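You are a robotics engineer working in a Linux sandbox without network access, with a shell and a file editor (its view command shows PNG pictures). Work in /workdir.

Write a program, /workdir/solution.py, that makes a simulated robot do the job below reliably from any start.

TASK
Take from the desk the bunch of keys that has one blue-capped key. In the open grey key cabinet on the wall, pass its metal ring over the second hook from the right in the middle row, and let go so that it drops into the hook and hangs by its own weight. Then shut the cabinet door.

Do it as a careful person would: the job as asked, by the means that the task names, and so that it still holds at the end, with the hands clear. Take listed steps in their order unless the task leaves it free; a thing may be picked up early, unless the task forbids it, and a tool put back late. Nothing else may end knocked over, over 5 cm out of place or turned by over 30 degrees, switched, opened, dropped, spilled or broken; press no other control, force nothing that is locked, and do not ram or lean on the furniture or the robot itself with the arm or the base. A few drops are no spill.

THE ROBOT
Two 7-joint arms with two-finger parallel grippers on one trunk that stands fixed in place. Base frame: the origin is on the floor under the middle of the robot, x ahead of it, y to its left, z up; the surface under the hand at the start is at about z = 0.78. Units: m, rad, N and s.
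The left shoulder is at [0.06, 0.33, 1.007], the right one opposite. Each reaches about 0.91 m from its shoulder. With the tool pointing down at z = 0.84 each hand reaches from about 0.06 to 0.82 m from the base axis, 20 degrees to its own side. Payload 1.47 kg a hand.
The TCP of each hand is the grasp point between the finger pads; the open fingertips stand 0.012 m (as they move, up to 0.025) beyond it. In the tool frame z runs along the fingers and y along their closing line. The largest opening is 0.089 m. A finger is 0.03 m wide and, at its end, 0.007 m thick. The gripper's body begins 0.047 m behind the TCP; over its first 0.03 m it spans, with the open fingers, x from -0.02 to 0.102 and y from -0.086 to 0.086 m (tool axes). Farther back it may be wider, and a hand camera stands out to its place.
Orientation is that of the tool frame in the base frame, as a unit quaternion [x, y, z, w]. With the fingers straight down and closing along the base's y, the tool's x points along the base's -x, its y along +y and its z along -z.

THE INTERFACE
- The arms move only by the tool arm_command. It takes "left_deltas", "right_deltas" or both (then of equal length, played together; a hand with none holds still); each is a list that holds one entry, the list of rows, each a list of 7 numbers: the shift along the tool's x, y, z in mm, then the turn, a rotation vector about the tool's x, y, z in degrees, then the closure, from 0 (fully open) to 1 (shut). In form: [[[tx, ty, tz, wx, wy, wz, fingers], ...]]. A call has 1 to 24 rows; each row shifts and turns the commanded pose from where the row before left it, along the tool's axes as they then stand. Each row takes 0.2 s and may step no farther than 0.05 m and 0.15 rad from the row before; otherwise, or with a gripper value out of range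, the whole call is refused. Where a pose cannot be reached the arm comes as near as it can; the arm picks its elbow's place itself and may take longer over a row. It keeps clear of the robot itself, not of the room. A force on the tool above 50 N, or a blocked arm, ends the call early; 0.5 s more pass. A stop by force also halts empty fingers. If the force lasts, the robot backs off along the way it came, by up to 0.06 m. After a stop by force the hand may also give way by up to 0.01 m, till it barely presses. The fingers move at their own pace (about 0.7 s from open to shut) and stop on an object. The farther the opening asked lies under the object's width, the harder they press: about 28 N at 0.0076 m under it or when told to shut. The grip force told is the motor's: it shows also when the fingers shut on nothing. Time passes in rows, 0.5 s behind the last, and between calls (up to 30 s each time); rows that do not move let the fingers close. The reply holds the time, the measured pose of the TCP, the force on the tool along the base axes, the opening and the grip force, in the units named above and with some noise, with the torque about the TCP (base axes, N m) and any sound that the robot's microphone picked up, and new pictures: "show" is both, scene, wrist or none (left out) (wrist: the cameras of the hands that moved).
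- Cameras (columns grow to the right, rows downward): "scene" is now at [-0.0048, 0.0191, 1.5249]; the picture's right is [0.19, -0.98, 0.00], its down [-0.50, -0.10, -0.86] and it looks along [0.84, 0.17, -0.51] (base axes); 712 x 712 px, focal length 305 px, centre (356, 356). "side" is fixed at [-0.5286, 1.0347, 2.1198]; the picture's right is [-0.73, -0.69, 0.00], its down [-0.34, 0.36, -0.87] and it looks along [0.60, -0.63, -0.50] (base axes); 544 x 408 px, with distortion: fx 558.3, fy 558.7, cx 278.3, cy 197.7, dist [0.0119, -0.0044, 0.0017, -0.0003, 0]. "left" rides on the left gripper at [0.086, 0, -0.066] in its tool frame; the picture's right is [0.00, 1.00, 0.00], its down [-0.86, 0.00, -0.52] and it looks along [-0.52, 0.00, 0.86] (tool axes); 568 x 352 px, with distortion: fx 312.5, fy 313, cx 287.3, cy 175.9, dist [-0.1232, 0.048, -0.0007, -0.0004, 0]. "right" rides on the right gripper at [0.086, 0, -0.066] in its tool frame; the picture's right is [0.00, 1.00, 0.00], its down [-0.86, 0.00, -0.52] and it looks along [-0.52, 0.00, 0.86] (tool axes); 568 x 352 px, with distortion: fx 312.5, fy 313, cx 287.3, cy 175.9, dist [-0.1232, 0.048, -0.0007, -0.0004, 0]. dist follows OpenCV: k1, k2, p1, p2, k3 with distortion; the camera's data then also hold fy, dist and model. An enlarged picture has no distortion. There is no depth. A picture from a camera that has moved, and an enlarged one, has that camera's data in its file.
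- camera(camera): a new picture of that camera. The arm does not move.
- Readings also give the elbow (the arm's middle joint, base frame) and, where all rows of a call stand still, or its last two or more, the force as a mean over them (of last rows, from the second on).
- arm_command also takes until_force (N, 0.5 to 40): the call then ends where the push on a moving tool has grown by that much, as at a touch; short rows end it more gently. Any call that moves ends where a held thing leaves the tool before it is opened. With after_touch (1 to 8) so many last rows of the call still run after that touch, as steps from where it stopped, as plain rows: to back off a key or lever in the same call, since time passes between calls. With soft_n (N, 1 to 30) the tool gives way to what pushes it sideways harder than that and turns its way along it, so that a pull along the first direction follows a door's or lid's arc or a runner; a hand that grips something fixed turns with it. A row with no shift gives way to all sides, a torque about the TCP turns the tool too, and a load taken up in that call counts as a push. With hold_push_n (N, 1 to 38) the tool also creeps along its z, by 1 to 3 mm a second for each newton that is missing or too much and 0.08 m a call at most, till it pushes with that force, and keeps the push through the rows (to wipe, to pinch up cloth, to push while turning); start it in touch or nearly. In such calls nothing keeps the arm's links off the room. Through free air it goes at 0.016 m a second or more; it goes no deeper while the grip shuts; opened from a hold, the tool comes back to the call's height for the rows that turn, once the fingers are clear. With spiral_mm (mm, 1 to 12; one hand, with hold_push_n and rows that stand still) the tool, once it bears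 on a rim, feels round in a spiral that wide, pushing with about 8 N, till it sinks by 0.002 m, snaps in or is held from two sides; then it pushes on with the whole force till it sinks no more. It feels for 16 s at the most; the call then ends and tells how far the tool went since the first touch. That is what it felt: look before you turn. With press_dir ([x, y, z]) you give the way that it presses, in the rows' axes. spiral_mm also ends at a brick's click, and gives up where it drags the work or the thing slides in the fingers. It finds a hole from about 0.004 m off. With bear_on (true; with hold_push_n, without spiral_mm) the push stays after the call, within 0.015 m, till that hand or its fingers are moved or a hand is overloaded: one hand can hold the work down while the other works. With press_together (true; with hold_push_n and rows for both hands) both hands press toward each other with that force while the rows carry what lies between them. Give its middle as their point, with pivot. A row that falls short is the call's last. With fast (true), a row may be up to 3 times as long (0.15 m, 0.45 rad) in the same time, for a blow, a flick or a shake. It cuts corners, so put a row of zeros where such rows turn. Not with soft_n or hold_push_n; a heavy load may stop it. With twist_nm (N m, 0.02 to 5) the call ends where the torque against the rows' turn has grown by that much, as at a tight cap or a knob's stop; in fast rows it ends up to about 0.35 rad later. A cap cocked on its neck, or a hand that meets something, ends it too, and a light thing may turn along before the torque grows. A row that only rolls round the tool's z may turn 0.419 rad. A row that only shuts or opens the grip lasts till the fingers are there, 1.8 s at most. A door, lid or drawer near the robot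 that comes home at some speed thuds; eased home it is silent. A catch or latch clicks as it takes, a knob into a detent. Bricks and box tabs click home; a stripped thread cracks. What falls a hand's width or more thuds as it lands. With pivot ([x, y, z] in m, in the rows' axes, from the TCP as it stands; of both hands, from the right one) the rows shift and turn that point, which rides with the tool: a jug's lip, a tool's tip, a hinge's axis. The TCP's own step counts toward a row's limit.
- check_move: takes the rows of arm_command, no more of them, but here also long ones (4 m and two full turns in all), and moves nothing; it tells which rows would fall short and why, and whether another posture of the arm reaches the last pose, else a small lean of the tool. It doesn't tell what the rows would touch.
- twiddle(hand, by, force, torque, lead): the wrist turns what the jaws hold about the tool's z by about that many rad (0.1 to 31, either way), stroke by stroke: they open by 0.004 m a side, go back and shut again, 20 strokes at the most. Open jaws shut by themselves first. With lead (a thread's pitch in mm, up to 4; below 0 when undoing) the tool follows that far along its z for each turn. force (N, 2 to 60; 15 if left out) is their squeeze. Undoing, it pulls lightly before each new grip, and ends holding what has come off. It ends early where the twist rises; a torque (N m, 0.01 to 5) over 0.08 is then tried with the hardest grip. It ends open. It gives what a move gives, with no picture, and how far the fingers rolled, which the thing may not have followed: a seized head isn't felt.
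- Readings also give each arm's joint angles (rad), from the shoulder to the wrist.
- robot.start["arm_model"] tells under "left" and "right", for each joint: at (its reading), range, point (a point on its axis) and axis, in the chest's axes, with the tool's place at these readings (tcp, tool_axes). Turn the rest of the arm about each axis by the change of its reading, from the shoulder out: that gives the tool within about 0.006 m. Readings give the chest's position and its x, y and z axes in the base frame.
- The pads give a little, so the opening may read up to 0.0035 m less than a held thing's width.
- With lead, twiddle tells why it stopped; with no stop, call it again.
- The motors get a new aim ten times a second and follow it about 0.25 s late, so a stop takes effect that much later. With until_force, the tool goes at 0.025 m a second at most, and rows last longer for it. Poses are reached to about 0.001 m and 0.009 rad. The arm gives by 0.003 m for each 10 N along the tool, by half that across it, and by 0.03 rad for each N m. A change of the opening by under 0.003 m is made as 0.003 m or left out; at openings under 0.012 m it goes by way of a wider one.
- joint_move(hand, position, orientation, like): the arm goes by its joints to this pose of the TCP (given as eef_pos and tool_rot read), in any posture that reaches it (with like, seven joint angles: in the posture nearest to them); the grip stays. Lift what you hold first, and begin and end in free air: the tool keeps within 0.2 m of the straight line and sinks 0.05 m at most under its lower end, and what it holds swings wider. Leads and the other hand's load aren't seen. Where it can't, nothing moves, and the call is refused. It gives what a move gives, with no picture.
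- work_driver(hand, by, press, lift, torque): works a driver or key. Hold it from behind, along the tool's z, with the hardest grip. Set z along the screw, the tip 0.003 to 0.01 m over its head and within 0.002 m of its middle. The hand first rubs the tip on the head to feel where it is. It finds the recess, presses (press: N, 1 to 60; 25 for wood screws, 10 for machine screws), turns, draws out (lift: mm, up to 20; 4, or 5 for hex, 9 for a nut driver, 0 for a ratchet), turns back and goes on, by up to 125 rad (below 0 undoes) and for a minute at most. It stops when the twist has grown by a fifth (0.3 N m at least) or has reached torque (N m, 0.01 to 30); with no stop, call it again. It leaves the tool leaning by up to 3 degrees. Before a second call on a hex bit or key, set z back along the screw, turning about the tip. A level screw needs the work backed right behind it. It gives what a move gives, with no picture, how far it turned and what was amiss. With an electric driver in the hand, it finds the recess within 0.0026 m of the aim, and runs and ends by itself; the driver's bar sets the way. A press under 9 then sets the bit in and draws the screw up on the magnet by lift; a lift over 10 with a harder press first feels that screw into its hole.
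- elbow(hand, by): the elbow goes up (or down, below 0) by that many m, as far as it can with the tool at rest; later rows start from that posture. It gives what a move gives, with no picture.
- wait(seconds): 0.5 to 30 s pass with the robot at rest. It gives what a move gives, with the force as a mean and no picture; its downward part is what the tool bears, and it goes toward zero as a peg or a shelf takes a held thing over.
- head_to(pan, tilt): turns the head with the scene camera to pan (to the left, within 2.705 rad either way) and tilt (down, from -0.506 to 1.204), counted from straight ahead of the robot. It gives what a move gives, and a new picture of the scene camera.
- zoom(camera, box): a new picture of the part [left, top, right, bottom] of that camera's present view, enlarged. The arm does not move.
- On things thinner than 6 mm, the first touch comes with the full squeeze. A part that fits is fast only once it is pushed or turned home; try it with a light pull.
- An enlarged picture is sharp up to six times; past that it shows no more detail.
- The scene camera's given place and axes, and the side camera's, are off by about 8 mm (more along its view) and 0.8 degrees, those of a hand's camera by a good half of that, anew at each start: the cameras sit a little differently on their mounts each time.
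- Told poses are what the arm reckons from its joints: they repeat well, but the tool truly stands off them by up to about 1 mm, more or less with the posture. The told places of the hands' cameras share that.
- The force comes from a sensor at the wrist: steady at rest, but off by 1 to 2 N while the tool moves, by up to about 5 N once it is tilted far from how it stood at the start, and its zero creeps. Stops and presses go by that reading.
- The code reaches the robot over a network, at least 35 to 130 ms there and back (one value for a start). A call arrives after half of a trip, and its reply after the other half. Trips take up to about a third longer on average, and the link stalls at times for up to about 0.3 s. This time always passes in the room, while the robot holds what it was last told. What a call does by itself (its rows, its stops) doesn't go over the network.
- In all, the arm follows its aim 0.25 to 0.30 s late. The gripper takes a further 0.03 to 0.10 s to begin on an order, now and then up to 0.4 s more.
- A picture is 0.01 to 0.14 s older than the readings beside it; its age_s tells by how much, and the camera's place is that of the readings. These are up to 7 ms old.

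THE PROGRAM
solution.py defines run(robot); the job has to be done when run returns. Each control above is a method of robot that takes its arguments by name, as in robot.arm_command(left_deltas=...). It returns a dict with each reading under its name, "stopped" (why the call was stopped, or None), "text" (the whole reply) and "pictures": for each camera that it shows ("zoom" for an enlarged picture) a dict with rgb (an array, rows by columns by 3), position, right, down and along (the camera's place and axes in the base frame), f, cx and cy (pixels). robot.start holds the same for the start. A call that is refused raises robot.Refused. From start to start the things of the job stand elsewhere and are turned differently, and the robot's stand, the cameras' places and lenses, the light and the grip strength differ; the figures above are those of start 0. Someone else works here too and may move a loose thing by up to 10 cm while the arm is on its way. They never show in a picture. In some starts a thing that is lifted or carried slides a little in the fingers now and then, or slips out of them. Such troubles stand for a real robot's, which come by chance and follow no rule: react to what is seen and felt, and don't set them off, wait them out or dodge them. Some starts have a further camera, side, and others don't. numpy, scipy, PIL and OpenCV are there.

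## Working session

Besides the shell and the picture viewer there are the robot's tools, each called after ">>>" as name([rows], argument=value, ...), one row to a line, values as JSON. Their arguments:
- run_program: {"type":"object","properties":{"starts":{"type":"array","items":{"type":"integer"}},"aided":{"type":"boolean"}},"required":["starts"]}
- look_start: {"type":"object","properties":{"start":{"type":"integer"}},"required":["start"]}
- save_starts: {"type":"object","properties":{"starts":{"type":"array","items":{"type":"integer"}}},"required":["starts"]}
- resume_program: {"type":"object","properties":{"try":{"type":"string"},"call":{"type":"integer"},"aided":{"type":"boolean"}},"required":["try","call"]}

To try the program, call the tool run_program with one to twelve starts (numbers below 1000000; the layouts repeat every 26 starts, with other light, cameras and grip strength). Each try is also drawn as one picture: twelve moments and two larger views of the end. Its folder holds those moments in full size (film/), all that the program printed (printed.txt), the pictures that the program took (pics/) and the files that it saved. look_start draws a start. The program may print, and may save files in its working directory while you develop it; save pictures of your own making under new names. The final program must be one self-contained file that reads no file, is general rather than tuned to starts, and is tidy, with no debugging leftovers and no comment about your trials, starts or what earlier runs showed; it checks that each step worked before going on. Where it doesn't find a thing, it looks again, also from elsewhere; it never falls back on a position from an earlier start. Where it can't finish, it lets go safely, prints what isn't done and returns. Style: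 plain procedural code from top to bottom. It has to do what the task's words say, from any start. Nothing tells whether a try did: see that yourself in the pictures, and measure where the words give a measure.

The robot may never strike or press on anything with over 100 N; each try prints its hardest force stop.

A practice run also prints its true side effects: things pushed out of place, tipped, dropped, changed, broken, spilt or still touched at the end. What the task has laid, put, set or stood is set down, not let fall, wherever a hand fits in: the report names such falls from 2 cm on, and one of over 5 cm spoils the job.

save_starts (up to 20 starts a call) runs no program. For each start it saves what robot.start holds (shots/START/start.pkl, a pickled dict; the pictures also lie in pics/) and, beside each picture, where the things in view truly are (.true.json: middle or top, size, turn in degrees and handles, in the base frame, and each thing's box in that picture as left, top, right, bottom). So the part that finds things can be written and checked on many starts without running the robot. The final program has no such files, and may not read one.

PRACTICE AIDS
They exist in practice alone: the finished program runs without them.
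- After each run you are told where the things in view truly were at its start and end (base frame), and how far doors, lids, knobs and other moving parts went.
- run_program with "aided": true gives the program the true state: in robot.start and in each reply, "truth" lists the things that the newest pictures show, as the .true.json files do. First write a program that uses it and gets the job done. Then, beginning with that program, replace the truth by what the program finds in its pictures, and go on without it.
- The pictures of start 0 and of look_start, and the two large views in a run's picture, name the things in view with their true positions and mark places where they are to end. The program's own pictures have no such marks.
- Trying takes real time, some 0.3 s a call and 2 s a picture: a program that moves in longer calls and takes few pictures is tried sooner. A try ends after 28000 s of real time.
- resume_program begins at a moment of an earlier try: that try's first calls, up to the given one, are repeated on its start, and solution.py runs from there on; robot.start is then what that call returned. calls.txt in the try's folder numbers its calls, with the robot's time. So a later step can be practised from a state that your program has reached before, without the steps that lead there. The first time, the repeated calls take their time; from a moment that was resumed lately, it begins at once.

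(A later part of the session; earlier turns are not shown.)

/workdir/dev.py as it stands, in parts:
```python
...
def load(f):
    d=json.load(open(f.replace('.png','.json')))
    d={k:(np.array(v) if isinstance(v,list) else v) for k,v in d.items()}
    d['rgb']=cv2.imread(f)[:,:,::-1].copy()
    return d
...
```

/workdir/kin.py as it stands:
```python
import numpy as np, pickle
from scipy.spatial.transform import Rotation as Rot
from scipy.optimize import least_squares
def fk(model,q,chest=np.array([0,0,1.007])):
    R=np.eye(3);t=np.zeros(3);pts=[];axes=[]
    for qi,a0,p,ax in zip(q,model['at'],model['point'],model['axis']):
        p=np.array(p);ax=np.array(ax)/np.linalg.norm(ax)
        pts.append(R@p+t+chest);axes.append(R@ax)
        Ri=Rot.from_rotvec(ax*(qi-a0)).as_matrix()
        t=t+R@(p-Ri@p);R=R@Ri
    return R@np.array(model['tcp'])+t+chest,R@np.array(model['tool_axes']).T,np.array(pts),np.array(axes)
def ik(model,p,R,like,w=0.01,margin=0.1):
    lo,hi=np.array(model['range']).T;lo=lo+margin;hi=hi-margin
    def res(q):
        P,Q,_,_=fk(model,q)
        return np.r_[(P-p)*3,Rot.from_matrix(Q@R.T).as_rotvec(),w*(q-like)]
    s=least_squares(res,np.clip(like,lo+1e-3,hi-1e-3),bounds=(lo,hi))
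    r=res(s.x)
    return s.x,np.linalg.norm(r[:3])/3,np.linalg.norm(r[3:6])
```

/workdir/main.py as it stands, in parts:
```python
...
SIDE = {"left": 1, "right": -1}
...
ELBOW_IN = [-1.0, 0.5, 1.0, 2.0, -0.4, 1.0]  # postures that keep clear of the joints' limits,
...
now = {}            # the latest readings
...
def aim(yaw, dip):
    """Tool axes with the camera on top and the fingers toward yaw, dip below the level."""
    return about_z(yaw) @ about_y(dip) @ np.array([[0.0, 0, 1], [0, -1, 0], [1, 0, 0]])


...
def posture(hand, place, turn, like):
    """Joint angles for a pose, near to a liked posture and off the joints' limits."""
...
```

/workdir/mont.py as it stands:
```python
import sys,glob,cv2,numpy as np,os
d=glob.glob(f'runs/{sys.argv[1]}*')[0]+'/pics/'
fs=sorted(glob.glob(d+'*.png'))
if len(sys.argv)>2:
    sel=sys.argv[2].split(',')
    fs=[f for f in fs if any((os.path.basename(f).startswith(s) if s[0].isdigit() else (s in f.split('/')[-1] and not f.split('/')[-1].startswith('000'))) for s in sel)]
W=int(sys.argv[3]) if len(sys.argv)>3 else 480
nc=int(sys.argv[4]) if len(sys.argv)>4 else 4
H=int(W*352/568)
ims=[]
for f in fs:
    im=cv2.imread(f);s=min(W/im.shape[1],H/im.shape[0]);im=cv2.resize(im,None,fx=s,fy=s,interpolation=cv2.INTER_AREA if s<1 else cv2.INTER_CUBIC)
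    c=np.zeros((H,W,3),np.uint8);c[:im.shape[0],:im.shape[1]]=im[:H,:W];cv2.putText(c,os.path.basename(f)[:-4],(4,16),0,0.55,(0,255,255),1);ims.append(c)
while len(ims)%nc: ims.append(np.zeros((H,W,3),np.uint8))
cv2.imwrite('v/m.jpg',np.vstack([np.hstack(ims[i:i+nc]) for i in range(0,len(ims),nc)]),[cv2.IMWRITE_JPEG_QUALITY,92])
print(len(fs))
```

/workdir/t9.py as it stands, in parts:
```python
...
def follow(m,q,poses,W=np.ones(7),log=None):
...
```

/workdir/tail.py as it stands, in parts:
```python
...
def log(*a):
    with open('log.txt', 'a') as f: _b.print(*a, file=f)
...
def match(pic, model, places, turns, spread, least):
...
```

```bash
cd /workdir && ls runs/010_start6; cat > lg.py <<'EOF'
import sys,re,glob
d=glob.glob(f'runs/{sys.argv[1]}')[0]
f=glob.glob(d+'/**/log.txt',recursive=True)[0]
a=int(sys.argv[2]) if len(sys.argv)>2 else 0; b=int(sys.argv[3]) if len(sys.argv)>3 else 9999
n=0
for l in open(f):
    m=re.match(r'\s*\[?(\d+)',l)
    if m: n=int(m.group(1))
    if not a<=n<=b: continue
    l=l.rstrip().replace('glide<','').replace('<genexpr><','').replace('the force on the tool changed by as much as was asked','TOUCH').replace('(right hand): ','').replace('(left hand): ','')
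    l=re.sub(r'; the.*','',l); l=re.sub(r'\s+',' ',l).replace('[ ','[')
    if len(sys.argv)<=4: l=re.sub(r' q \[.*?\]','',l)
    print(l[:220])
EOF
python3 lg.py 010_start6
```

```text
calls.txt
film
film.png
log.txt
pics
printed.txt
solution.py
 [1] CASE 0.88/0.5 6.9s [813.7 48.4 1377.9] rot [-0.3 0.7 -0.9] ERR [-2.3 1.4 -10.1]
 [2] CAB 0.70/0.45 0.4s [816.2 48.4 1376.6] rot [-0.3 0.8 0.4] ERR [0.2 1.4 -11.4]
 3 6.8 travel<park l [0.26, 0.4598, 1.1198] F [0.0, 0.1, 0.0] w 0.0148 g 0.0
 [5] KEYS 0.63/0.33 1.4s [334.2 24.8 779.6] rot [-0.5 0.4 20.6] ERR [-14.4 0.5 -0. ]
 6 11.7 travel r [0.3205, -0.0995, 1.0492] F [0.0, 0.0, 0.2] w 0.0148 g 0.0
 7 14.4 swing<pick_up r [0.3587, 0.0347, 0.9139] F [0.0, 0.0, 0.0] w 0.0148 g 0.0
 [8] FINGERS 1.29/0.75 0.6s [355.4 32.1 915.4] rot [-31.8 177. -0.2]
 [8] KEYS 0.61/0.33 1.0s [348.6 23.7 779.9] rot [-0.1 -0.3 20.4] ERR [0.1 -0.7 0.5]
 9 16.7 pick_up r [0.398, 0.0419, 0.8953] F [0.1, -0.1, -0.1] w 0.0148 g 0.0
 10 20.2 pick_up r [0.397, 0.0415, 0.8271] F [0.1, 0.0, 0.2] w 0.0148 g 0.0
 [11] KEYS 0.63/0.33 0.3s [348.6 24.4 781.4] rot [0.6 1. 21. ] ERR [0.1 0.2 1.6] inhand [-0.8 1.1 21.5] [0.9 1.1 0.5]
 12 21.5 pinch<pick_up r [0.3973, 0.043, 0.8172] F [0.1, -0.2, 0.1] w 0.0148 g 0.0
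 13 24.4 pinch<pick_up r [0.3971, 0.0431, 0.8063] F [0.0, -0.2, 0.6] w 0.0148 g 0.0 in row 11 TOUCH
 [14] KEYS 0.63/0.33 4.1s [348.8 24.4 781. ] rot [0.1 -0.2 20.8] ERR [0.2 0.1 1.6] inhand [0.1 -0.4 0.1] [-0.3 0.1 -0.2]
 15 26.2 nudge<pinch<pick_up r [0.3971, 0.0432, 0.8064] F [-0.1, -0.2, 0.2] w 0.0148 g 0.0
 16 27.4 set_fingers<pinch<pick_up r [0.3971, 0.0432, 0.8063] F [-0.1, 0.1, 0.0] w 0.0088 g 27.7
 17 29.1 nudge<pinch<pick_up r [0.3972, 0.0429, 0.8462] F [0.1, -0.2, 0.3] w 0.0 g 22.8 in row 6 the held thing left the tool
 18 30.3 nudge<pick_up r [0.3963, 0.042, 0.9359] F [-0.1, -0.1, -0.1] w 0.0148 g 0.0
 19 31.6 swing<pick_up r [0.3739, 0.0329, 0.9153] F [0.0, 0.4, 0.1] w 0.0148 g 0.1
 [20] KEYS 0.65/0.33 1.6s [348.9 26.5 780.9] rot [0.3 -0.1 20.5] ERR [-0.7 -0.9 1.4]
 21 33.2 pick_up r [0.3971, 0.0445, 0.8959] F [-0.1, 0.3, 0.4] w 0.0148 g 0.1
 22 36.6 pick_up r [0.3977, 0.0445, 0.8276] F [0.1, 0.0, 0.0] w 0.0148 g 0.0
 [23] KEYS 0.62/0.33 0.2s [349.4 27.2 781.2] rot [0.9 1.3 20.9] ERR [-0.2 -0.1 1.3] inhand [-0.9 0.7 22.4] [1.2 1.3 0.4]
 24 37.9 pinch<pick_up r [0.3973, 0.046, 0.8173] F [0.0, 0.1, -0.1] w 0.0148 g 0.0
 25 40.5 pinch<pick_up r [0.3976, 0.0462, 0.8063] F [0.0, 0.1, 0.6] w 0.0148 g 0.2 in row 10 TOUCH
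 [26] KEYS 0.64/0.33 1.3s [349.4 27.4 781.1] rot [0. -0.5 20.7] ERR [-0.2 0.1 1.7] inhand [0.1 -0.6 -0.2] [0.1 -0.4 -0.3]
 27 42.1 nudge<pinch<pick_up r [0.3976, 0.0462, 0.8063] F [0.0, 0.2, 0.3] w 0.0148 g 0.0
 28 43.4 set_fingers<pinch<pick_up r [0.3976, 0.0462, 0.8063] F [0.0, 0.1, 0.3] w 0.0084 g 28.0
 29 45.2 nudge<pinch<pick_up r [0.3979, 0.0459, 0.8472] F [0.3, 0.1, -0.3] w 0.0084 g 27.8
 30 46.6 nudge r [0.3969, 0.0457, 0.9366] F [0.0, 0.3, -0.1] w 0.0 g 22.4 in row 3 the held thing left the tool
 31 47.7 travel r [0.436, 0.045, 0.9802] F [0.1, 0.1, 0.1] w 0.0148 g 0.1
 32 52.3 travel<park r [0.2622, -0.4591, 1.1213] F [0.1, 0.1, -0.1] w 0.0148 g 0.0
 [34] KEYS 0.63/0.33 0.4s [329.2 40.8 778.2] rot [-1. 0.8 20.9] ERR [-13.4 0.7 -1.7]
 35 57.6 travel r [0.3195, -0.1012, 1.0488] F [0.0, 0.2, 0.2] w 0.0148 g 0.0
 36 60.6 swing<pick_up r [0.3544, 0.0504, 0.9127] F [-0.1, 0.0, 0.0] w 0.0148 g 0.0
 [37] KEYS 0.61/0.33 1.2s [342.4 39.9 780. ] rot [-0. -0.2 20.5] ERR [-0.2 -0.5 0.5]
 38 62.6 pick_up r [0.3911, 0.0574, 0.8948] F [-0.1, 0.0, 0.0] w 0.0148 g 0.0
 39 65.9 pick_up r [0.3911, 0.0577, 0.8271] F [0.0, -0.2, 0.2] w 0.0148 g 0.1
 [40] KEYS 0.63/0.33 0.3s [342.6 40.5 781.2] rot [0.8 0.9 21.2] ERR [-0. 0.3 1.4] inhand [-0.6 1.2 21.6] [1. 0.8 1.1]
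 41 68.0 pinch<pick_up r [0.3909, 0.0606, 0.8175] F [0.1, 0.1, -0.1] w 0.0148 g 0.1
 42 70.7 pinch<pick_up r [0.3915, 0.0593, 0.8065] F [0.0, 0.1, 0.3] w 0.0148 g 0.1 in row 10 TOUCH
 [43] KEYS 0.63/0.33 1.4s [343. 40.7 781.3] rot [0.1 -0.5 21. ] ERR [0.3 0.5 2. ] inhand [0.3 -0. -0.2] [0.2 -0.4 -0.4]
 44 72.3 nudge<pinch<pick_up r [0.3915, 0.0594, 0.8065] F [0.0, 0.2, 0.3] w 0.0148 g 0.1
 45 73.6 set_fingers<pinch<pick_up r [0.3915, 0.0594, 0.8065] F [0.0, 0.0, 0.1] w 0.0084 g 27.8
 46 75.4 nudge<pinch<pick_up r [0.3916, 0.0588, 0.8473] F [0.2, 0.1, -0.6] w 0.0084 g 27.9
 47 76.6 nudge r [0.3913, 0.0585, 0.9367] F [0.2, 0.1, -0.5] w 0.0084 g 28.1
 48 79.8 swing r [0.4241, 0.0505, 0.9688] F [0.1, -0.2, 0.0] w 0.0 g 23.2 the held thing left the tool
 49 81.1 travel r [0.4362, 0.0453, 0.9802] F [0.1, -0.1, -0.1] w 0.0148 g 0.1
 50 85.0 travel<park r [0.2599, -0.4594, 1.1224] F [0.3, 0.5, 0.1] w 0.0148 g 0.0
 [52] KEYS 0.61/0.33 0.5s [406.2 95.4 774.9] rot [-0.8 1.3 -87.6] ERR [-13.8 0.6 -4.7]
 53 90.3 travel r [0.3198, -0.1009, 1.0494] F [0.1, -0.1, 0.0] w 0.0148 g 0.0
 54 92.6 swing<pick_up r [0.4073, 0.0683, 0.9094] F [-0.3, -0.1, 0.0] w 0.0148 g 0.0
 [55] KEYS 0.61/0.33 1.8s [418.3 95.6 780.8] rot [0.5 0.7 -85.8] ERR [-1.1 0.8 1. ]
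 56 94.3 pick_up r [0.4211, 0.0441, 0.8956] F [-0.1, -0.2, 0.1] w 0.0148 g 0.1
 57 97.7 pick_up r [0.4233, 0.0432, 0.8266] F [0.0, -0.1, 0.1] w 0.0148 g 0.0
 [58] KEYS 0.60/0.33 0.4s [419.2 95.4 781.5] rot [0.2 -0.3 -85.9] ERR [-0.2 0.6 2. ] inhand [0.5 -0.5 20. ] [0.3 -0.3 -0.2]
 59 100.0 nudge<pick_up r [0.423, 0.0443, 0.9166] F [-0.1, 0.1, -0.1] w 0.0148 g 0.1
 60 101.2 swing<pick_up r [0.4208, 0.0687, 0.9144] F [0.0, -0.2, -0.1] w 0.0148 g 0.1
 [61] KEYS 0.57/0.33 1.7s [418. 95.6 779.5] rot [-1. -2.1 -85.8] ERR [-1.4 1. 0.7]
 [61] KEYS 0.31/0.33 1.4s
 [61] KEYS 0.27/0.33 0.7s
 [61] KEYS 0.16/0.33 1.4s
 [61] KEYS 0.24/0.33 1.9s
 62 106.0 nudge<pick_up r [0.4158, 0.1286, 0.9947] F [0.3, -0.1, 0.0] w 0.0148 g 0.0
 [63] KEYS 0.51/0.33 1.1s [418.3 100.4 785.3] rot [-7.2 -2.1 -87.9] ERR [-1.7 6.1 8. ]
 [63] KEYS 0.31/0.33 0.8s
 [63] KEYS 0.43/0.33 1.2s [732.1 -36.9 783.7] rot [13.3 8.7 29.4]
 [63] KEYS 0.31/0.33 1.1s
 [63] KEYS 0.32/0.33 0.7s
 64 110.6 travel r [0.4363, 0.0461, 0.9799] F [-0.3, 0.4, -0.3] w 0.0148 g 0.0
 65 114.6 travel<park r [0.2581, -0.4598, 1.1229] F [0.1, 0.4, -0.1] w 0.0148 g 0.1
 [67] KEYS 0.61/0.33 0.7s [406.8 95.6 774.1] rot [-0.8 1.2 -87.6] ERR [-13.2 0.8 -5.6]
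 68 119.2 travel r [0.319, -0.0996, 1.0495] F [0.2, 0.0, 0.5] w 0.0148 g 0.0
 69 121.7 swing<pick_up r [0.4084, 0.0694, 0.9089] F [0.0, 0.3, -0.1] w 0.0148 g 0.1
 [70] KEYS 0.59/0.33 0.7s [418.2 95.7 781.1] rot [0.9 0.8 -85.8] ERR [-1.2 0.9 1.2]
 71 123.5 pick_up r [0.4216, 0.043, 0.8946] F [0.2, 0.0, 0.0] w 0.0148 g 0.0
 72 126.8 pick_up r [0.422, 0.0445, 0.8266] F [-0.1, 0.1, 0.3] w 0.0148 g 0.1
 [73] KEYS 0.59/0.33 0.3s [419.1 95.5 782.2] rot [0.3 0. -86. ] ERR [-0.4 0.7 2.6] inhand [-1. 0.6 19.6] [0.3 -0.2 -0.4]
 74 128.2 pinch<pick_up r [0.4225, 0.044, 0.8193] F [0.0, 0.0, 0.1] w 0.0148 g 0.0
 75 131.2 pinch<pick_up r [0.4228, 0.0443, 0.8065] F [-0.1, 0.0, 0.5] w 0.0148 g 0.0 in row 12 TOUCH
 [76] KEYS 0.60/0.33 0.7s [419.4 95.2 782.2] rot [0.1 -0.1 -86. ] ERR [-0.1 0.4 2.7] inhand [-0.8 0.1 -0.7] [0.2 0.1 -0. ]
 77 132.8 nudge<pinch<pick_up r [0.4229, 0.0443, 0.8064] F [0.1, 0.2, 0.2] w 0.0148 g 0.0
 78 134.1 set_fingers<pinch<pick_up r [0.4229, 0.0443, 0.8064] F [-0.2, 0.0, -0.1] w 0.0088 g 27.9
 79 135.6 nudge<pinch<pick_up r [0.4228, 0.0442, 0.8422] F [0.2, 0.2, 0.2] w 0.0 g 22.6 in row 6 the held thing left the tool
 80 136.8 nudge<pick_up r [0.4223, 0.0442, 0.9326] F [0.1, 0.2, -0.2] w 0.0148 g 0.0
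 81 138.1 swing<pick_up r [0.4202, 0.069, 0.9147] F [0.5, -0.2, 0.3] w 0.0148 g 0.0
 [82] KEYS 0.51/0.33 0.8s [420.6 96.2 784. ] rot [-5. -2.4 -87.8] ERR [-1.4 3.8 6.2]
 [82] KEYS 0.28/0.33 0.8s
 [82] KEYS 0.19/0.33 0.7s
 [82] KEYS 0.28/0.33 0.7s
 [82] KEYS 0.31/0.33 1.1s
 83 143.1 nudge<pick_up r [0.4157, 0.1286, 0.9958] F [-0.2, 0.1, 0.0] w 0.0148 g 0.1
 [84] KEYS 0.49/0.33 0.7s [419.9 98.9 786.1] rot [-6. -2.2 -87.6] ERR [-2.1 6.5 8.6]
 [84] KEYS 0.46/0.33 0.7s [726.7 -39.2 784.6] rot [17.1 7. 28.9]
 [84] KEYS 0.32/0.33 0.6s
 [84] KEYS 0.90/0.33 1.2s [718. -111.1 785.3] rot [16.5 33.5 55.8]
 [84] KEYS 0.32/0.33 0.7s
 85 147.7 travel r [0.4349, 0.0455, 0.9788] F [-0.9, 0.7, -0.7] w 0.0148 g 0.0
 86 151.5 travel<park r [0.2603, -0.4606, 1.1193] F [-0.1, 0.2, 0.2] w 0.0148 g 0.1
 [88] KEYS 0.59/0.33 0.7s [407.5 93.5 775.5] rot [-1.3 1. -87.9] ERR [-14.6 0.7 -4. ]
 89 156.1 travel r [0.3213, -0.0986, 1.0505] F [0.2, 0.1, 0.4] w 0.0148 g 0.0
 90 158.8 swing<pick_up r [0.4085, 0.0669, 0.911] F [0.2, 0.1, 0.1] w 0.0148 g 0.0
 [91] KEYS 0.60/0.33 1.7s [419.8 93.7 781.3] rot [0.9 0.7 -85.9] ERR [-1.6 0.9 1.4]
 92 160.6 pick_up r [0.4231, 0.0422, 0.895] F [-0.7, 0.5, 0.4] w 0.0148 g 0.2
 93 163.9 pick_up r [0.4237, 0.0415, 0.8266] F [0.2, 0.1, 0.1] w 0.0148 g 0.1
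 [94] KEYS 0.59/0.33 0.3s [420.9 93.6 782.5] rot [0.4 0.2 -86. ] ERR [-0.6 0.8 2.9] inhand [0.2 0.7 19.4] [-0.1 0.5 -0.1]
 95 165.4 nudge<pick_up r [0.4238, 0.0421, 0.9171] F [0.1, 0.2, 0.1] w 0.0148 g 0.0
 96 166.6 swing<pick_up r [0.4219, 0.0669, 0.9148] F [0.3, 0.2, -0.2] w 0.0148 g 0.0
 [97] KEYS 0.52/0.33 1.6s [420.1 95.3 782. ] rot [-2.4 -3.6 -86.6] ERR [-1.7 2.8 3.9]
 [97] KEYS 0.27/0.33 0.8s
 [97] KEYS 0.19/0.33 1.1s
 [97] KEYS 0.27/0.33 1.2s
 [97] KEYS 0.33/0.33 1.2s [638.4 -125.7 780.4] rot [8. -4.8 80.3]
 98 171.8 nudge<pick_up r [0.4174, 0.1268, 0.9959] F [0.1, -0.3, -0.1] w 0.0148 g 0.0
 [99] KEYS 0.49/0.33 0.7s [419.6 98.9 786.4] rot [-5.5 -1.9 -87.3] ERR [-2.2 6.5 8.7]
 [99] KEYS 0.33/0.33 0.8s
 [99] KEYS 0.49/0.33 0.6s [728.6 -38.4 784.2] rot [17.2 7.1 25.5]
 [99] KEYS 1.03/0.33 0.8s [658.6 -121.2 783.9] rot [33.5 -7. 17.7]
 [99] KEYS 0.29/0.33 0.6s
100 177.1 travel r [0.4365, 0.0464, 0.9806] F [0.0, 0.3, 0.0] w 0.0148 g 0.1
101 180.9 travel<park r [0.2586, -0.4614, 1.1179] F [0.0, 0.4, 0.3] w 0.0148 g 0.1
 [103] KEYS 0.59/0.33 0.7s [407.7 93.6 775.2] rot [-1.1 0.9 -87.9] ERR [-14.4 0.8 -4.2]
104 186.2 travel r [0.32, -0.1008, 1.0505] F [0.0, 0.1, 0.1] w 0.0148 g 0.0
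105 188.6 swing<pick_up r [0.4085, 0.0675, 0.9098] F [0.0, 0.4, 0.2] w 0.0148 g 0.0
 [106] KEYS 0.59/0.33 0.9s [420.2 93.3 781.1] rot [1.2 0.6 -85.8] ERR [-1.3 0.5 1.1]
107 190.9 pick_up r [0.4237, 0.0419, 0.8955] F [-0.2, 0.1, -0.4] w 0.0148 g 0.0
108 195.1 pick_up r [0.4249, 0.0411, 0.8269] F [0.2, 0.1, 0.0] w 0.0148 g 0.1
 [109] KEYS 0.59/0.33 0.2s [420.9 93.4 782. ] rot [0.4 -0.2 -86. ] ERR [-0.6 0.6 2.4] inhand [0.7 -0.5 20. ] [0.5 0.4 -0.3]
110 196.6 nudge<pick_up r [0.4243, 0.0404, 0.9172] F [0.0, -0.1, -0.1] w 0.0148 g 0.1
111 197.8 swing<pick_up r [0.4226, 0.0671, 0.9155] F [0.2, 0.0, -0.1] w 0.0148 g 0.0
 [112] KEYS 0.52/0.33 0.7s [420.3 95.4 782.6] rot [-2.9 -3. -86.9] ERR [-1.5 2.9 4.6]
 [112] KEYS 0.27/0.33 0.6s
 [112] KEYS 0.19/0.33 0.8s
 [112] KEYS 0.30/0.33 0.7s
 [112] KEYS 0.25/0.33 0.6s
113 202.5 nudge<pick_up r [0.4183, 0.1266, 0.9959] F [-0.1, 0.1, 0.2] w 0.0148 g 0.0
 [114] KEYS 0.50/0.33 0.7s [419.7 99. 786.5] rot [-6.2 -1.5 -87.6] ERR [-2.2 6.6 8.9]
 [114] KEYS 0.49/0.33 1.6s [732.6 -38.1 782.6] rot [15.7 7.2 24.5]
 [114] KEYS 0.32/0.33 1.6s
 [114] KEYS 0.22/0.33 0.8s
 [114] KEYS 0.32/0.33 0.7s
115 207.3 travel r [0.4365, 0.0448, 0.9792] F [0.0, 0.0, 0.0] w 0.0148 g 0.1
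116 211.3 travel<park r [0.2604, -0.4595, 1.1219] F [-0.1, 0.2, 0.1] w 0.0148 g 0.1
```

```bash
cd /workdir && for s in 3 4 5 6 7 8 9 10 11 12; do echo "== $s"; python3 lg.py 010_start$s | grep -B3 -A4 "set_fingers<pinch" | grep -v "^--" | grep "inhand\|set_fingers\|left the\|nudge r\|swing r" | sed 's/.*inhand/ inhand/; s/ F \[[^]]*\]//; s/set_fingers<pinch<pick_up/GRIP/' | tr '\n' ' ' | sed 's/ inhand/\n inhand/g' | cut -c1-260; echo;  python3 lg.py 010_start$s | grep -A2 " hang r" | grep inhand | sed 's/.*inhand/   hang inhand/' | head -2; done
```

```text
== 3

 inhand [-0.4 0.8 -1.3] [0.2 -0.3 0.3]  16 29.7 GRIP r [0.3656, 0.0338, 0.8052] w 0.0086 g 28.2  18 32.8 nudge r [0.365, 0.0343, 0.9357] w 0.0086 g 26.7  19 36.0 swing r [0.452, -0.0056, 0.9798] w 0.0086 g 28.1 

   hang inhand [-0. -1. -0.9] [0.1 -0.4 -0.9]
   hang inhand [-0.1 -0.8 -0.6] [0.4 -0.8 -0.9]
== 4

 inhand [1. -0.3 -0.6] [0.3 -0.8 0.2]  16 26.6 GRIP r [0.2386, -0.038, 0.8056] w 0.0086 g 26.0  17 28.3 nudge<pinch<pick_up r [0.2383, -0.038, 0.8457] w 0.0 g 21.0 in row 6 the held thing left the tool 
 inhand [0.3 0.1 -0.9] [0.3 -1.2 -0.2]  28 42.2 GRIP r [0.2407, -0.0383, 0.8054] w 0.009 g 25.7  30 45.2 nudge r [0.2405, -0.0387, 0.9359] w 0.009 g 25.8  31 46.9 swing r [0.3976, -0.0021, 0.98] w 0.009 g 26.3  32 48.8 hang r [0.4833, -0.0044, 1.1478] w 0.0 g 
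 inhand [0. 1. -0.8] [-0.2 -1. 0. ]  47 75.0 GRIP r [0.4553, 0.0223, 0.8054] w 0.009 g 25.7  49 78.0 nudge r [0.4555, 0.0226, 0.936] w 0.009 g 25.7  50 79.7 swing r [0.3975, -0.0027, 0.98] w 0.0 g 20.3 the held thing left the tool 
 inhand [-0.3 0. 0. ] [0.9 0. 0.3]  65 104.7 GRIP r [0.3952, -0.0405, 0.8054] w 0.009 g 26.3  67 107.9 nudge r [0.3943, -0.0396, 0.9367] w 0.0086 g 25.6  68 109.0 swing r [0.3973, -0.0027, 0.98] w 0.0086 g 26.0 

   hang inhand [1.2 0.9 -0.9] [0. -3.8 -0.7]
   hang inhand [1. 0.2 -0.6] [-0.1 -4. -0.5]
== 5

 inhand [0.9 0.3 -1. ] [-0. -0.7 -0.2]  24 44.5 GRIP r [0.3036, -0.1816, 0.8051] w 0.0088 g 28.1  26 47.7 nudge r [0.3039, -0.1819, 0.9355] w 0.0088 g 28.1  27 50.2 swing r [0.4419, 0.0472, 0.9796] w 0.0085 g 27.6 

   hang inhand [1. -0.3 -0.1] [1.3 -0.8 -0.6]
   hang inhand [0.8 -0.8 -0.1] [0.8 -0.5 -0.7]
== 6

 inhand [0.1 -0.4 0.1] [-0.3 0.1 -0.2]  16 27.4 GRIP r [0.3971, 0.0432, 0.8063] w 0.0088 g 27.7  17 29.1 nudge<pinch<pick_up r [0.3972, 0.0429, 0.8462] w 0.0 g 22.8 in row 6 the held thing left the tool 
 inhand [0.1 -0.6 -0.2] [0.1 -0.4 -0.3]  28 43.4 GRIP r [0.3976, 0.0462, 0.8063] w 0.0084 g 28.0  30 46.6 nudge r [0.3969, 0.0457, 0.9366] w 0.0 g 22.4 in row 3 the held thing left the tool 
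 inhand [0.3 -0. -0.2] [0.2 -0.4 -0.4]  45 73.6 GRIP r [0.3915, 0.0594, 0.8065] w 0.0084 g 27.8  47 76.6 nudge r [0.3913, 0.0585, 0.9367] w 0.0084 g 28.1  48 79.8 swing r [0.4241, 0.0505, 0.9688] w 0.0 g 23.2 the held thing left the tool 
 inhand [-0.8 0.1 -0.7] [0.2 0.1 -0. ]  78 134.1 GRIP r [0.4229, 0.0443, 0.8064] w 0.0088 g 27.9  79 135.6 nudge<pinch<pick_up r [0.4228, 0.0442, 0.8422] w 0.0 g 22.6 in row 6 the held thing left the tool 

== 7

 inhand [0.3 -0.3 0.6] [0. -1.2 -0.1]  16 27.4 GRIP r [0.2671, -0.0866, 0.8052] w 0.0085 g 27.7  18 30.4 nudge r [0.2672, -0.0859, 0.9363] w 0.0085 g 27.5  19 32.7 swing r [0.4351, -0.1036, 0.9798] w 0.0085 g 27.8  20 34.3 hang r [0.4973, -0.1043, 1.102] w 0.0
 inhand [-0.1 0.1 0.9] [0. -0.5 0.6]  35 58.1 GRIP r [0.4726, -0.0802, 0.8054] w 0.0088 g 28.0  37 61.1 nudge r [0.4722, -0.08, 0.9352] w 0.0088 g 28.1  38 62.5 swing r [0.4355, -0.1038, 0.9804] w 0.0088 g 28.1 

   hang inhand [-5.1 -0.3 1. ] [0.4 -2.6 -0.6]
   hang inhand [-5.6 -0.4 1.3] [-0.5 -2.5 -0.7]
== 8

 inhand [-0.9 0.4 -0.3] [-0.7 0.6 0.3]  16 27.8 GRIP r [0.3187, 0.0306, 0.8051] w 0.0088 g 28.1  18 30.7 nudge r [0.3185, 0.0302, 0.9359] w 0.0088 g 26.9  19 33.3 swing r [0.4022, -0.0553, 0.9795] w 0.0088 g 27.9  20 34.9 hang r [0.4613, -0.0557, 1.0948] w 0.0
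 inhand [-0.8 -0.1 0.4] [-0.2 0.5 0.7]  35 57.2 GRIP r [0.432, -0.0421, 0.8053] w 0.0088 g 28.0  36 58.7 nudge<pinch<pick_up r [0.4312, -0.0423, 0.8433] w 0.0 g 22.7 in row 6 the held thing left the tool 
 inhand [-0.9 -0.3 0.9] [-0.3 0.9 0.3]  47 72.8 GRIP r [0.4299, -0.0444, 0.8053] w 0.0083 g 28.3  49 75.8 nudge r [0.43, -0.0441, 0.9351] w 0.0 g 22.2 in row 3 the held thing left the tool 
 inhand [-0.5 -0.1 0.5] [-0.2 0.8 0.2]  64 97.4 GRIP r [0.4197, -0.0487, 0.8052] w 0.0088 g 27.7  66 100.4 nudge r [0.4192, -0.0489, 0.9359] w 0.0083 g 28.0  67 101.6 swing r [0.4019, -0.0549, 0.9803] w 0.0083 g 27.8  68 102.7 hang r [0.4357, -0.0554, 1.0442] 
 inhand [-0.5 0.4 0.7] [-1. 0.8 -0.1]  83 125.0 GRIP r [0.418, -0.0699, 0.8053] w 0.0088 g 28.4  84 126.3 nudge<pinch<pick_up r [0.4175, -0.0699, 0.8374] w 0.0 g 22.4 in row 5 the held thing left the tool 
 inhand [-0.1 0.8 0.5] [-0.9 0.8 -0.1]  95 139.7 GRIP r [0.4168, -0.0693, 0.8052] w 0.0088 g 27.9  96 141.3 nudge<pinch<pick_up r [0.4171, -0.0698, 0.842] w 0.0 g 23.0 in row 6 the held thing left the tool 
 inhand [-0.5 -0. 0.5] [-0.7 1. 0. ] 107 154.9 GRIP r [0.4143, -0.0693, 0.8054] w 0.0083 g 27.6 109 157.8 nudge r [0.4138, -0.0688, 0.9362] w 0.0083 g 28.1 110 159.1 swing r [0.402, -0.0552, 0.9801] w 0.0083 g 28.1 111 162.0 hang r [0.5481, -0.0573, 1.2566] w 
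 inhand [-0. 0.1 0.1] [-0.1 0.1 0.1] 126 189.3 GRIP r [0.603, -0.0206, 0.8052] w 0.0088 g 27.9 128 192.2 nudge r [0.6026, -0.0212, 0.9347] w 0.0083 g 28.1 129 194.2 swing r [0.4018, -0.0554, 0.9794] w 0.0088 g 27.4 130 196.7 hang r [0.5268, -0.0569, 1.2211] w 
 inhand [-0.6 0.3 0.6] [-0.2 0.4 0.3] 145 220.3 GRIP r [0.5594, -0.0368, 0.8054] w 0.0088 g 27.8 147 223.3 nudge r [0.5587, -0.0379, 0.9351] w 0.0083 g 27.7 148 224.9 swing r [0.4022, -0.0556, 0.9799] w 0.0083 g 27.6 

   hang inhand [-0.3 -0.3 -0.5] [0.1 -0.9 -0.7]
   hang inhand [-3. -0.5 0.4] [0.2 -1.4 -0.5]
== 9

 inhand [-0.3 1.7 0.5] [-0.2 -0.5 -0.2]  16 28.2 GRIP r [0.3654, -0.1002, 0.8053] w 0.0083 g 26.1  18 31.2 nudge r [0.3645, -0.0996, 0.9354] w 0.0083 g 26.3  19 34.1 swing r [0.3776, -0.0433, 0.9799] w 0.0083 g 25.7  20 35.7 hang r [0.4507, -0.0446, 1.12] w 0.
 inhand [-0.5 -0. 0.8] [-0.2 0.5 0.1]  35 59.1 GRIP r [0.4244, -0.0082, 0.8052] w 0.0088 g 26.1  37 62.1 nudge r [0.4243, -0.0095, 0.9356] w 0.0083 g 26.2  38 63.7 swing r [0.3775, -0.0441, 0.98] w 0.0083 g 25.6 

   hang inhand [-0.1 -0.5 0.3] [0.6 -7.6 -0.5]
   hang inhand [-2.5 -1. 2.2] [1.6 -7.7 -0.4]
== 10

 inhand [-0.4 0. -0.4] [0.2 -0.3 0.3]  24 36.4 GRIP r [0.2829, -0.1429, 0.8053] w 0.0089 g 27.9  26 39.3 nudge r [0.2815, -0.1429, 0.9358] w 0.0089 g 28.1  27 41.3 swing r [0.3841, -0.1526, 0.9802] w 0.0089 g 27.8 

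   hang inhand [-0.4 -0.6 -0.4] [0.6 -0.7 -0.4]
   hang inhand [-0.9 -0.5 -0.4] [1. -0.7 -0.4]
== 11

 inhand [-0.5 -0. -0.1] [0.5 -0.6 -0.1]  22 37.4 GRIP r [0.4471, -0.1158, 0.8048] w 0.0088 g 21.2  24 40.5 nudge r [0.4469, -0.1156, 0.9362] w 0.0088 g 20.9  25 44.1 swing r [0.3982, -0.145, 0.9798] w 0.0084 g 20.4 

   hang inhand [-0.1 -0.4 0.6] [1.3 -1.3 -0.6]
   hang inhand [-0.3 -0. 0.8] [1.2 -1.2 -0.6]
== 12

 inhand [-1.5 -0.1 -0.6] [0.7 0.2 1.5]  16 27.1 GRIP r [0.2998, 0.0083, 0.8052] w 0.0086 g 28.0  18 30.2 nudge r [0.2999, 0.0083, 0.935] w 0.0086 g 27.9  19 32.5 swing r [0.3841, -0.0504, 0.9799] w 0.0086 g 27.9  20 34.7 hang r [0.4889, -0.0517, 1.1916] w 0.0 
 inhand [-0.4 -0.6 -0. ] [0.3 0.4 0.2]  35 61.5 GRIP r [0.5196, -0.0395, 0.8049] w 0.0086 g 27.5  37 64.6 nudge r [0.5183, -0.041, 0.9347] w 0.0083 g 27.6  38 66.2 swing r [0.3843, -0.0492, 0.9799] w 0.0083 g 27.9 

   hang inhand [-4.5 -0.6 -0.1] [0.5 -2.3 -0.5]
   hang inhand [-5. -0.3 -0.6] [-0.2 -2.2 -0.3]
```

```bash
cd /workdir && ls runs/010_start6/pics | grep png | tr '\n' ' '
```

```text
000_left.png 000_right.png 000_scene.png 000_side.png 001_scene.png 002_zoom.png 005_scene.png 006_zoom.png 010_right.png 014_right.png 017_right.png 025_right.png 028_right.png 032_right.png 041_scene.png 042_zoom.png 046_right.png 050_right.png 053_right.png 064_scene.png 065_zoom.png 069_right.png 073_right.png 076_right.png 079_right.png 083_scene.png 084_zoom.png 087_right.png 091_right.png 095_right.png 101_right.png 104_right.png 108_scene.png 109_zoom.png 112_right.png 116_right.png 119_right.png 121_right.png 125_scene.png 126_zoom.png 129_right.png 133_right.png 136_right.png 138_right.png 
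```

```bash
cd /workdir && python3 mont.py 010_start6 073,076,079,065 640 2; cat t9.py; python3 - <<'EOF'
import pickle,numpy as np
s=pickle.load(open('shots/0/start.pkl','rb'))
m=s['arm_model']['right']
print(np.round(m['range'],2).tolist()); print(np.round(m['point'],3).tolist(), m['tcp'])
print(np.round(s['arm_model']['left']['range'],2).tolist())
EOF
```

```text
4
from kin import *
from lib0 import frame
from scipy.spatial.transform import Slerp
np.set_printoptions(precision=2,suppress=True,linewidth=200)
M=pickle.load(open('shots/1/start.pkl','rb'))['arm_model']
def down(az): return frame([0,0,-1],[np.cos(az),np.sin(az),0])
def level(az,el=0): return frame([np.cos(az),np.sin(az),np.tan(el)],[0,0,1])
def follow(m,q,poses,W=np.ones(7),log=None):
    q=np.array(q,float)
    for p1,R1 in poses:
        p0,R0,_,_=fk(m,q);rv=Rot.from_matrix(R1@R0.T).as_rotvec()
        n=int(max(np.linalg.norm(p1-p0)/0.01,np.linalg.norm(rv)/0.03))+1
        for i in range(1,n+1):
            p=p0+(p1-p0)*i/n;R=Rot.from_rotvec(rv*i/n).as_matrix()@R0
            for _ in range(2):
                P,Q,pts,ax=fk(m,q);J=np.vstack([np.cross(ax,P-pts).T,ax.T])
                e=np.r_[p-P,Rot.from_matrix(R@Q.T).as_rotvec()]
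                q=q+W*(J.T@np.linalg.solve(J@(W*J).T+1e-5*np.eye(6),e))
            if log is not None: log.append(q.copy())
    return q
if __name__=='__main__':
    H=np.array([0.766,-0.053,1.388]);Rh=level(np.radians(12));top=np.array([0.064,0,0.0207]);at=lambda dx,dz:H+[dx,0,dz]-Rh@top
    print(follow(M['right'],[0.57,-0.19,0.16,2.24,0.04,1.09,0.24],[(at(-.17,0),Rh),(at(-.08,.013),Rh)]),'[-1.39, -0.45, 1.44, 1.76, -0.64, -0.26, 1.08]')
    for q0,q1 in (([0.67,-0.91,-0.7,2.44,1.12,0.73,-1.69],[0.68,-0.68,-0.09,2.39,2.17,0.23,-2.23]),([0.68,-0.68,-0.09,2.39,2.17,0.23,-2.23],[-0.17,-0.24,0.78,1.9,2.91,0.17,-2.74]),([-0.17,-0.24,0.78,1.9,2.91,0.17,-2.74],[-1.56,-0.56,1.96,1.4,2.72,0.1,-2.21]),
        ([1.2,-1.0,-1.17,2.06,0.65,0.72,-1.52],[1.54,-1.02,-0.85,2.38,0.91,-0.23,-1.6]),([1.54,-1.02,-0.85,2.38,0.91,-0.23,-1.6],[2.34,-0.84,-1.27,2.01,0.69,-0.76,-1.44]),([2.34,-0.84,-1.27,2.01,0.69,-0.76,-1.44],[3.0,-0.83,-1.8,1.33,0.78,-0.72,-1.57]),
        ([1.03,0.08,-0.43,1.94,0.04,1.12,0.18],[0.58,0.42,-0.41,1.18,-1.34,-0.01,1.5])):
        print(follow(M['left'],q0,[fk(M['left'],q1)[:2]]),q1)
[[-3.05, 3.05], [-2.02, 2.06], [-3.05, 3.05], [-0.05, 3.16], [-3.05, 3.05], [-1.66, 3.11], [-3.05, 3.05]]
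[[0.06, -0.33, 0.0], [0.06, -0.33, 0.0], [-0.033, -0.494, 0.224], [0.006, -0.476, 0.254], [0.26, -0.366, 0.469], [0.26, -0.366, 0.469], [0.327, -0.33, 0.372]] [0.327, -0.3299, 0.2224]
[[-3.05, 3.05], [-2.02, 2.06], [-3.05, 3.05], [-0.05, 3.16], [-3.05, 3.05], [-1.66, 3.11], [-3.05, 3.05]]
```

View /workdir/v/m.jpg

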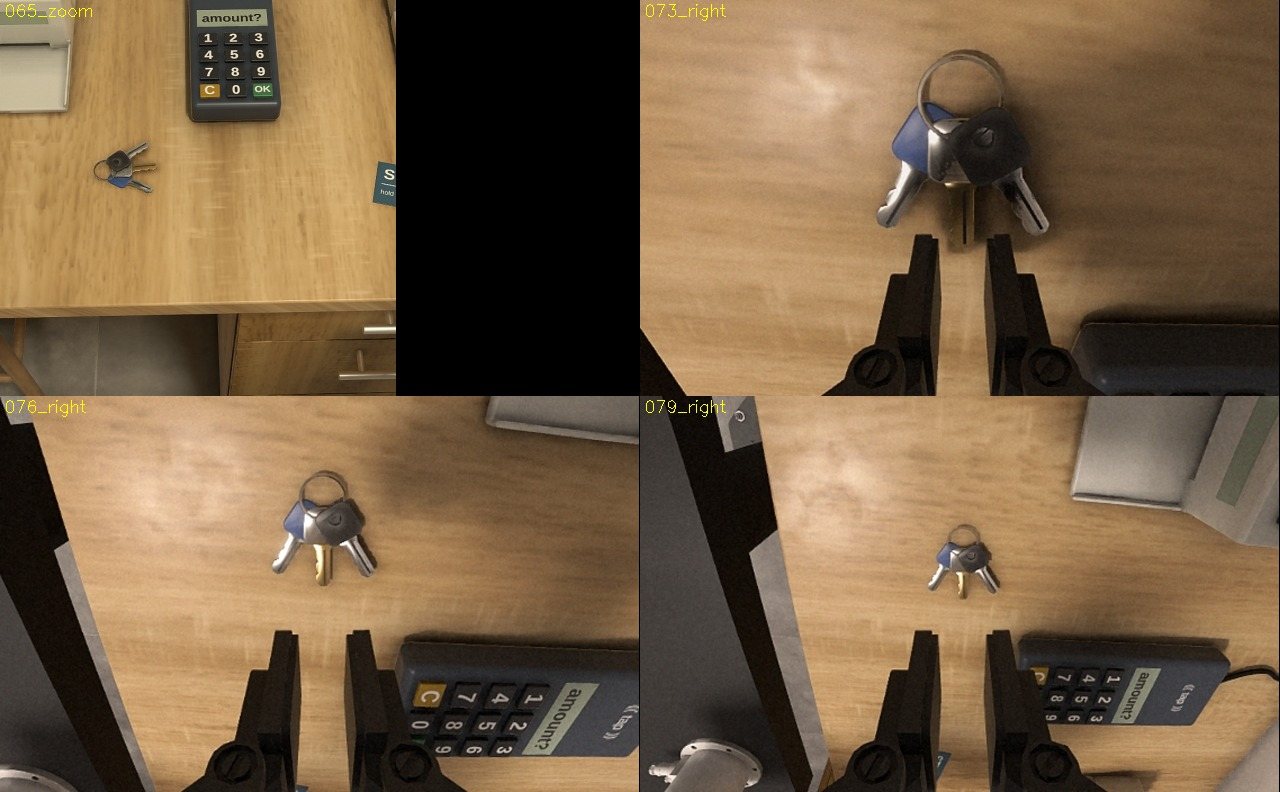

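```bash
cd /workdir && cat kin.py | head -40; cat > t14.py <<'EOF'
import main as M, pickle, numpy as np, sys
from main import *
from kin import fk
from t9 import follow
np.set_printoptions(precision=2,suppress=True,linewidth=200)
s=pickle.load(open('shots/1/start.pkl','rb')); now.update(s)
def links(m,q):
    P,Q,pts,ax=fk(m,q); return P,Q,pts
def tilt_way(place,turn,goal,heading,dip=0.0,n=8):
    z=np.array([np.cos(heading)*np.cos(dip),np.sin(heading)*np.cos(dip),-np.sin(dip)])
    ax=np.cross(turn[:,2],z); ax=ax/norm(ax)*np.arccos(turn[:,2]@z)
    return [(place+[0,0,0.01],turn),(goal,Rotation.from_rotvec(ax).as_matrix()@turn)]
if __name__=='__main__':
  for hand,H in (('right',(0.766,-0.153)),('right',(0.766,-0.003)),('right',(0.816,0.047)),('left',(0.866,0.047))):
    m=now['arm_model'][hand]; H=np.array([*H,1.388]); lo,hi=np.array(m['range']).T
    for psi in (45,60,75,90):
        res=[]
        for dx,dy in ((-0.5,-0.2),(-0.5,0.1),(-0.38,-0.2),(-0.38,0.1),(-0.44,-0.05)):
            for az in (-150,-60,30,120):
                p=np.array([H[0]+dx,H[1]+dy,0.805]); R=aim(np.radians(az),np.pi/2)
                q=posture(hand,p+[0,0,.11],R,ELBOW_IN); q=follow(m,q,[(p,R)]); log=[]
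                goal=np.array([H[0]-0.42,H[1]+0.03*-SIDE[hand],1.0])
                q1=follow(m,q,tilt_way(p,R,goal,-SIDE[hand]*np.radians(psi)),log=log); log=np.array(log)
                mar=np.minimum(log-lo,hi-log).min(0); pts=np.array([fk(m,x)[2] for x in log])
                res.append(np.r_[mar,pts[:,3,2].min(),pts[:,5,2].min(),norm(pts[:,3,:2],axis=1).min(),norm(pts[:,5,:2],axis=1).min(),abs(q1-q).max()])
        res=np.array(res); print(hand,H[:2],psi,'margins',res[:,:7].min(0),'elbow z,wrist z, r',res[:,7:11].min(0),'dq',res[:,11].max().round(2),'q',q1)
EOF
python3 t14.py
```

```text
import numpy as np, pickle
from scipy.spatial.transform import Rotation as Rot
from scipy.optimize import least_squares
def fk(model,q,chest=np.array([0,0,1.007])):
    R=np.eye(3);t=np.zeros(3);pts=[];axes=[]
    for qi,a0,p,ax in zip(q,model['at'],model['point'],model['axis']):
        p=np.array(p);ax=np.array(ax)/np.linalg.norm(ax)
        pts.append(R@p+t+chest);axes.append(R@ax)
        Ri=Rot.from_rotvec(ax*(qi-a0)).as_matrix()
        t=t+R@(p-Ri@p);R=R@Ri
    return R@np.array(model['tcp'])+t+chest,R@np.array(model['tool_axes']).T,np.array(pts),np.array(axes)
def ik(model,p,R,like,w=0.01,margin=0.1):
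    lo,hi=np.array(model['range']).T;lo=lo+margin;hi=hi-margin
    def res(q):
        P,Q,_,_=fk(model,q)
        return np.r_[(P-p)*3,Rot.from_matrix(Q@R.T).as_rotvec(),w*(q-like)]
    s=least_squares(res,np.clip(like,lo+1e-3,hi-1e-3),bounds=(lo,hi))
    r=res(s.x)
    return s.x,np.linalg.norm(r[:3])/3,np.linalg.norm(r[3:6])
right [ 0.77 -0.15] 45 margins [ 0.72 -0.24  1.01 -0.78 -0.15 -0.27 -0.8 ] elbow z,wrist z, r [0.85 0.92 0.24 0.23] dq 3.05 q [ 0.32 -1.03  0.33  3.22  2.74  0.77 -3.85]
right [ 0.77 -0.15] 60 margins [ 1.07  0.4   1.03 -0.12  0.9   0.47 -1.28] elbow z,wrist z, r [0.99 0.93 0.24 0.23] dq 2.52 q [ 0.45 -0.82 -0.34  3.13  2.02  0.92 -3.64]
right [ 0.77 -0.15] 75 margins [ 1.07  0.27  1.3   0.04  1.34  1.57 -1.58] elbow z,wrist z, r [0.92 0.96 0.24 0.24] dq 2.12 q [ 0.3  -0.5  -0.4   2.97  1.63  1.3  -3.32]
right [ 0.77 -0.15] 90 margins [ 1.18  0.2   1.34  0.04  1.6   1.39 -1.52] elbow z,wrist z, r [0.91 0.97 0.24 0.24] dq 1.9 q [ 0.09 -0.21 -0.24  2.76  1.42  1.61 -3.07]
right [ 0.77 -0.  ] 45 margins [ 1.43  1.1   1.07  0.01 -0.29  0.09 -2.05] elbow z,wrist z, r [1.19 0.92 0.12 0.18] dq 3.19 q [ 1.34  0.34 -0.33  2.84  0.24 -1.57 -1.2 ]
right [ 0.77 -0.  ] 60 margins [ 1.79  0.47  1.24  0.08 -0.11  0.21 -2.26] elbow z,wrist z, r [1.   0.93 0.29 0.16] dq 3.35 q [ 0.29 -0.43  0.54  2.87  2.84  1.   -3.8 ]
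right [ 0.77 -0.  ] 75 margins [ 1.82  0.22  1.13  0.14  0.36  0.66 -0.45] elbow z,wrist z, r [0.92 0.94 0.29 0.23] dq 2.37 q [ 0.35 -0.3   0.24  2.82  2.33  1.17 -3.44]
right [ 0.77 -0.  ] 90 margins [ 1.85  0.42  1.32  0.15  1.11  1.48 -0.22] elbow z,wrist z, r [0.97 0.94 0.29 0.25] dq 1.98 q [ 0.2  -0.14  0.22  2.68  1.94  1.37 -3.1 ]
right [0.82 0.05] 45 margins [ 1.06  1.22  0.47  0.23 -0.27  0.17 -1.95] elbow z,wrist z, r [1.18 0.93 0.14 0.2 ] dq 3.65 q [ 0.43  0.49  0.59  2.6   0.17 -1.49 -1.59]
right [0.82 0.05] 60 margins [ 1.32  1.24  1.48  0.32  0.21  0.11 -0.89] elbow z,wrist z, r [1.18 0.92 0.18 0.25] dq 3.25 q [-0.34 -0.29  1.14  2.64  2.85  1.04 -3.77]
right [0.82 0.05] 75 margins [ 2.05  0.56  1.29  0.36  0.67  0.62 -0.44] elbow z,wrist z, r [1.02 0.93 0.27 0.3 ] dq 2.73 q [-0.74  1.5   1.5   2.68 -0.16 -0.64 -2.2 ]
right [0.82 0.05] 90 margins [ 1.75  0.46  1.29  0.37  1.08  1.5  -0.24] elbow z,wrist z, r [0.99 0.95 0.28 0.3 ] dq 2.17 q [-0.87  1.58  1.58  2.57  0.1  -0.13 -2.2 ]
left [0.87 0.05] 45 margins [ 1.29  0.51  0.78  0.32 -0.29  0.08 -1.73] elbow z,wrist z, r [1.01 0.93 0.21 0.28] dq 2.83 q [-1.18  1.41  1.59  2.67 -3.21  0.71 -1.62]
left [0.87 0.05] 60 margins [ 1.62  0.17  1.29  0.35  0.17  0.33 -0.22] elbow z,wrist z, r [0.91 0.92 0.3  0.32] dq 2.42 q [-1.18  1.8   1.49  2.49 -2.88  0.28 -2.06]
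left [0.87 0.05] 75 margins [ 1.65  0.28  1.33  0.45  1.01  1.21 -0.23] elbow z,wrist z, r [0.94 0.92 0.3  0.34] dq 1.93 q [-1.12  1.69  1.36  2.39 -2.03 -0.05 -2.66]
left [0.87 0.05] 90 margins [ 1.71 -0.09  1.35  0.52  1.34  1.66 -0.71] elbow z,wrist z, r [0.84 0.95 0.3  0.35] dq 1.59 q [-1.19  1.97  1.49  2.46 -0.95  0.41 -3.51]
```

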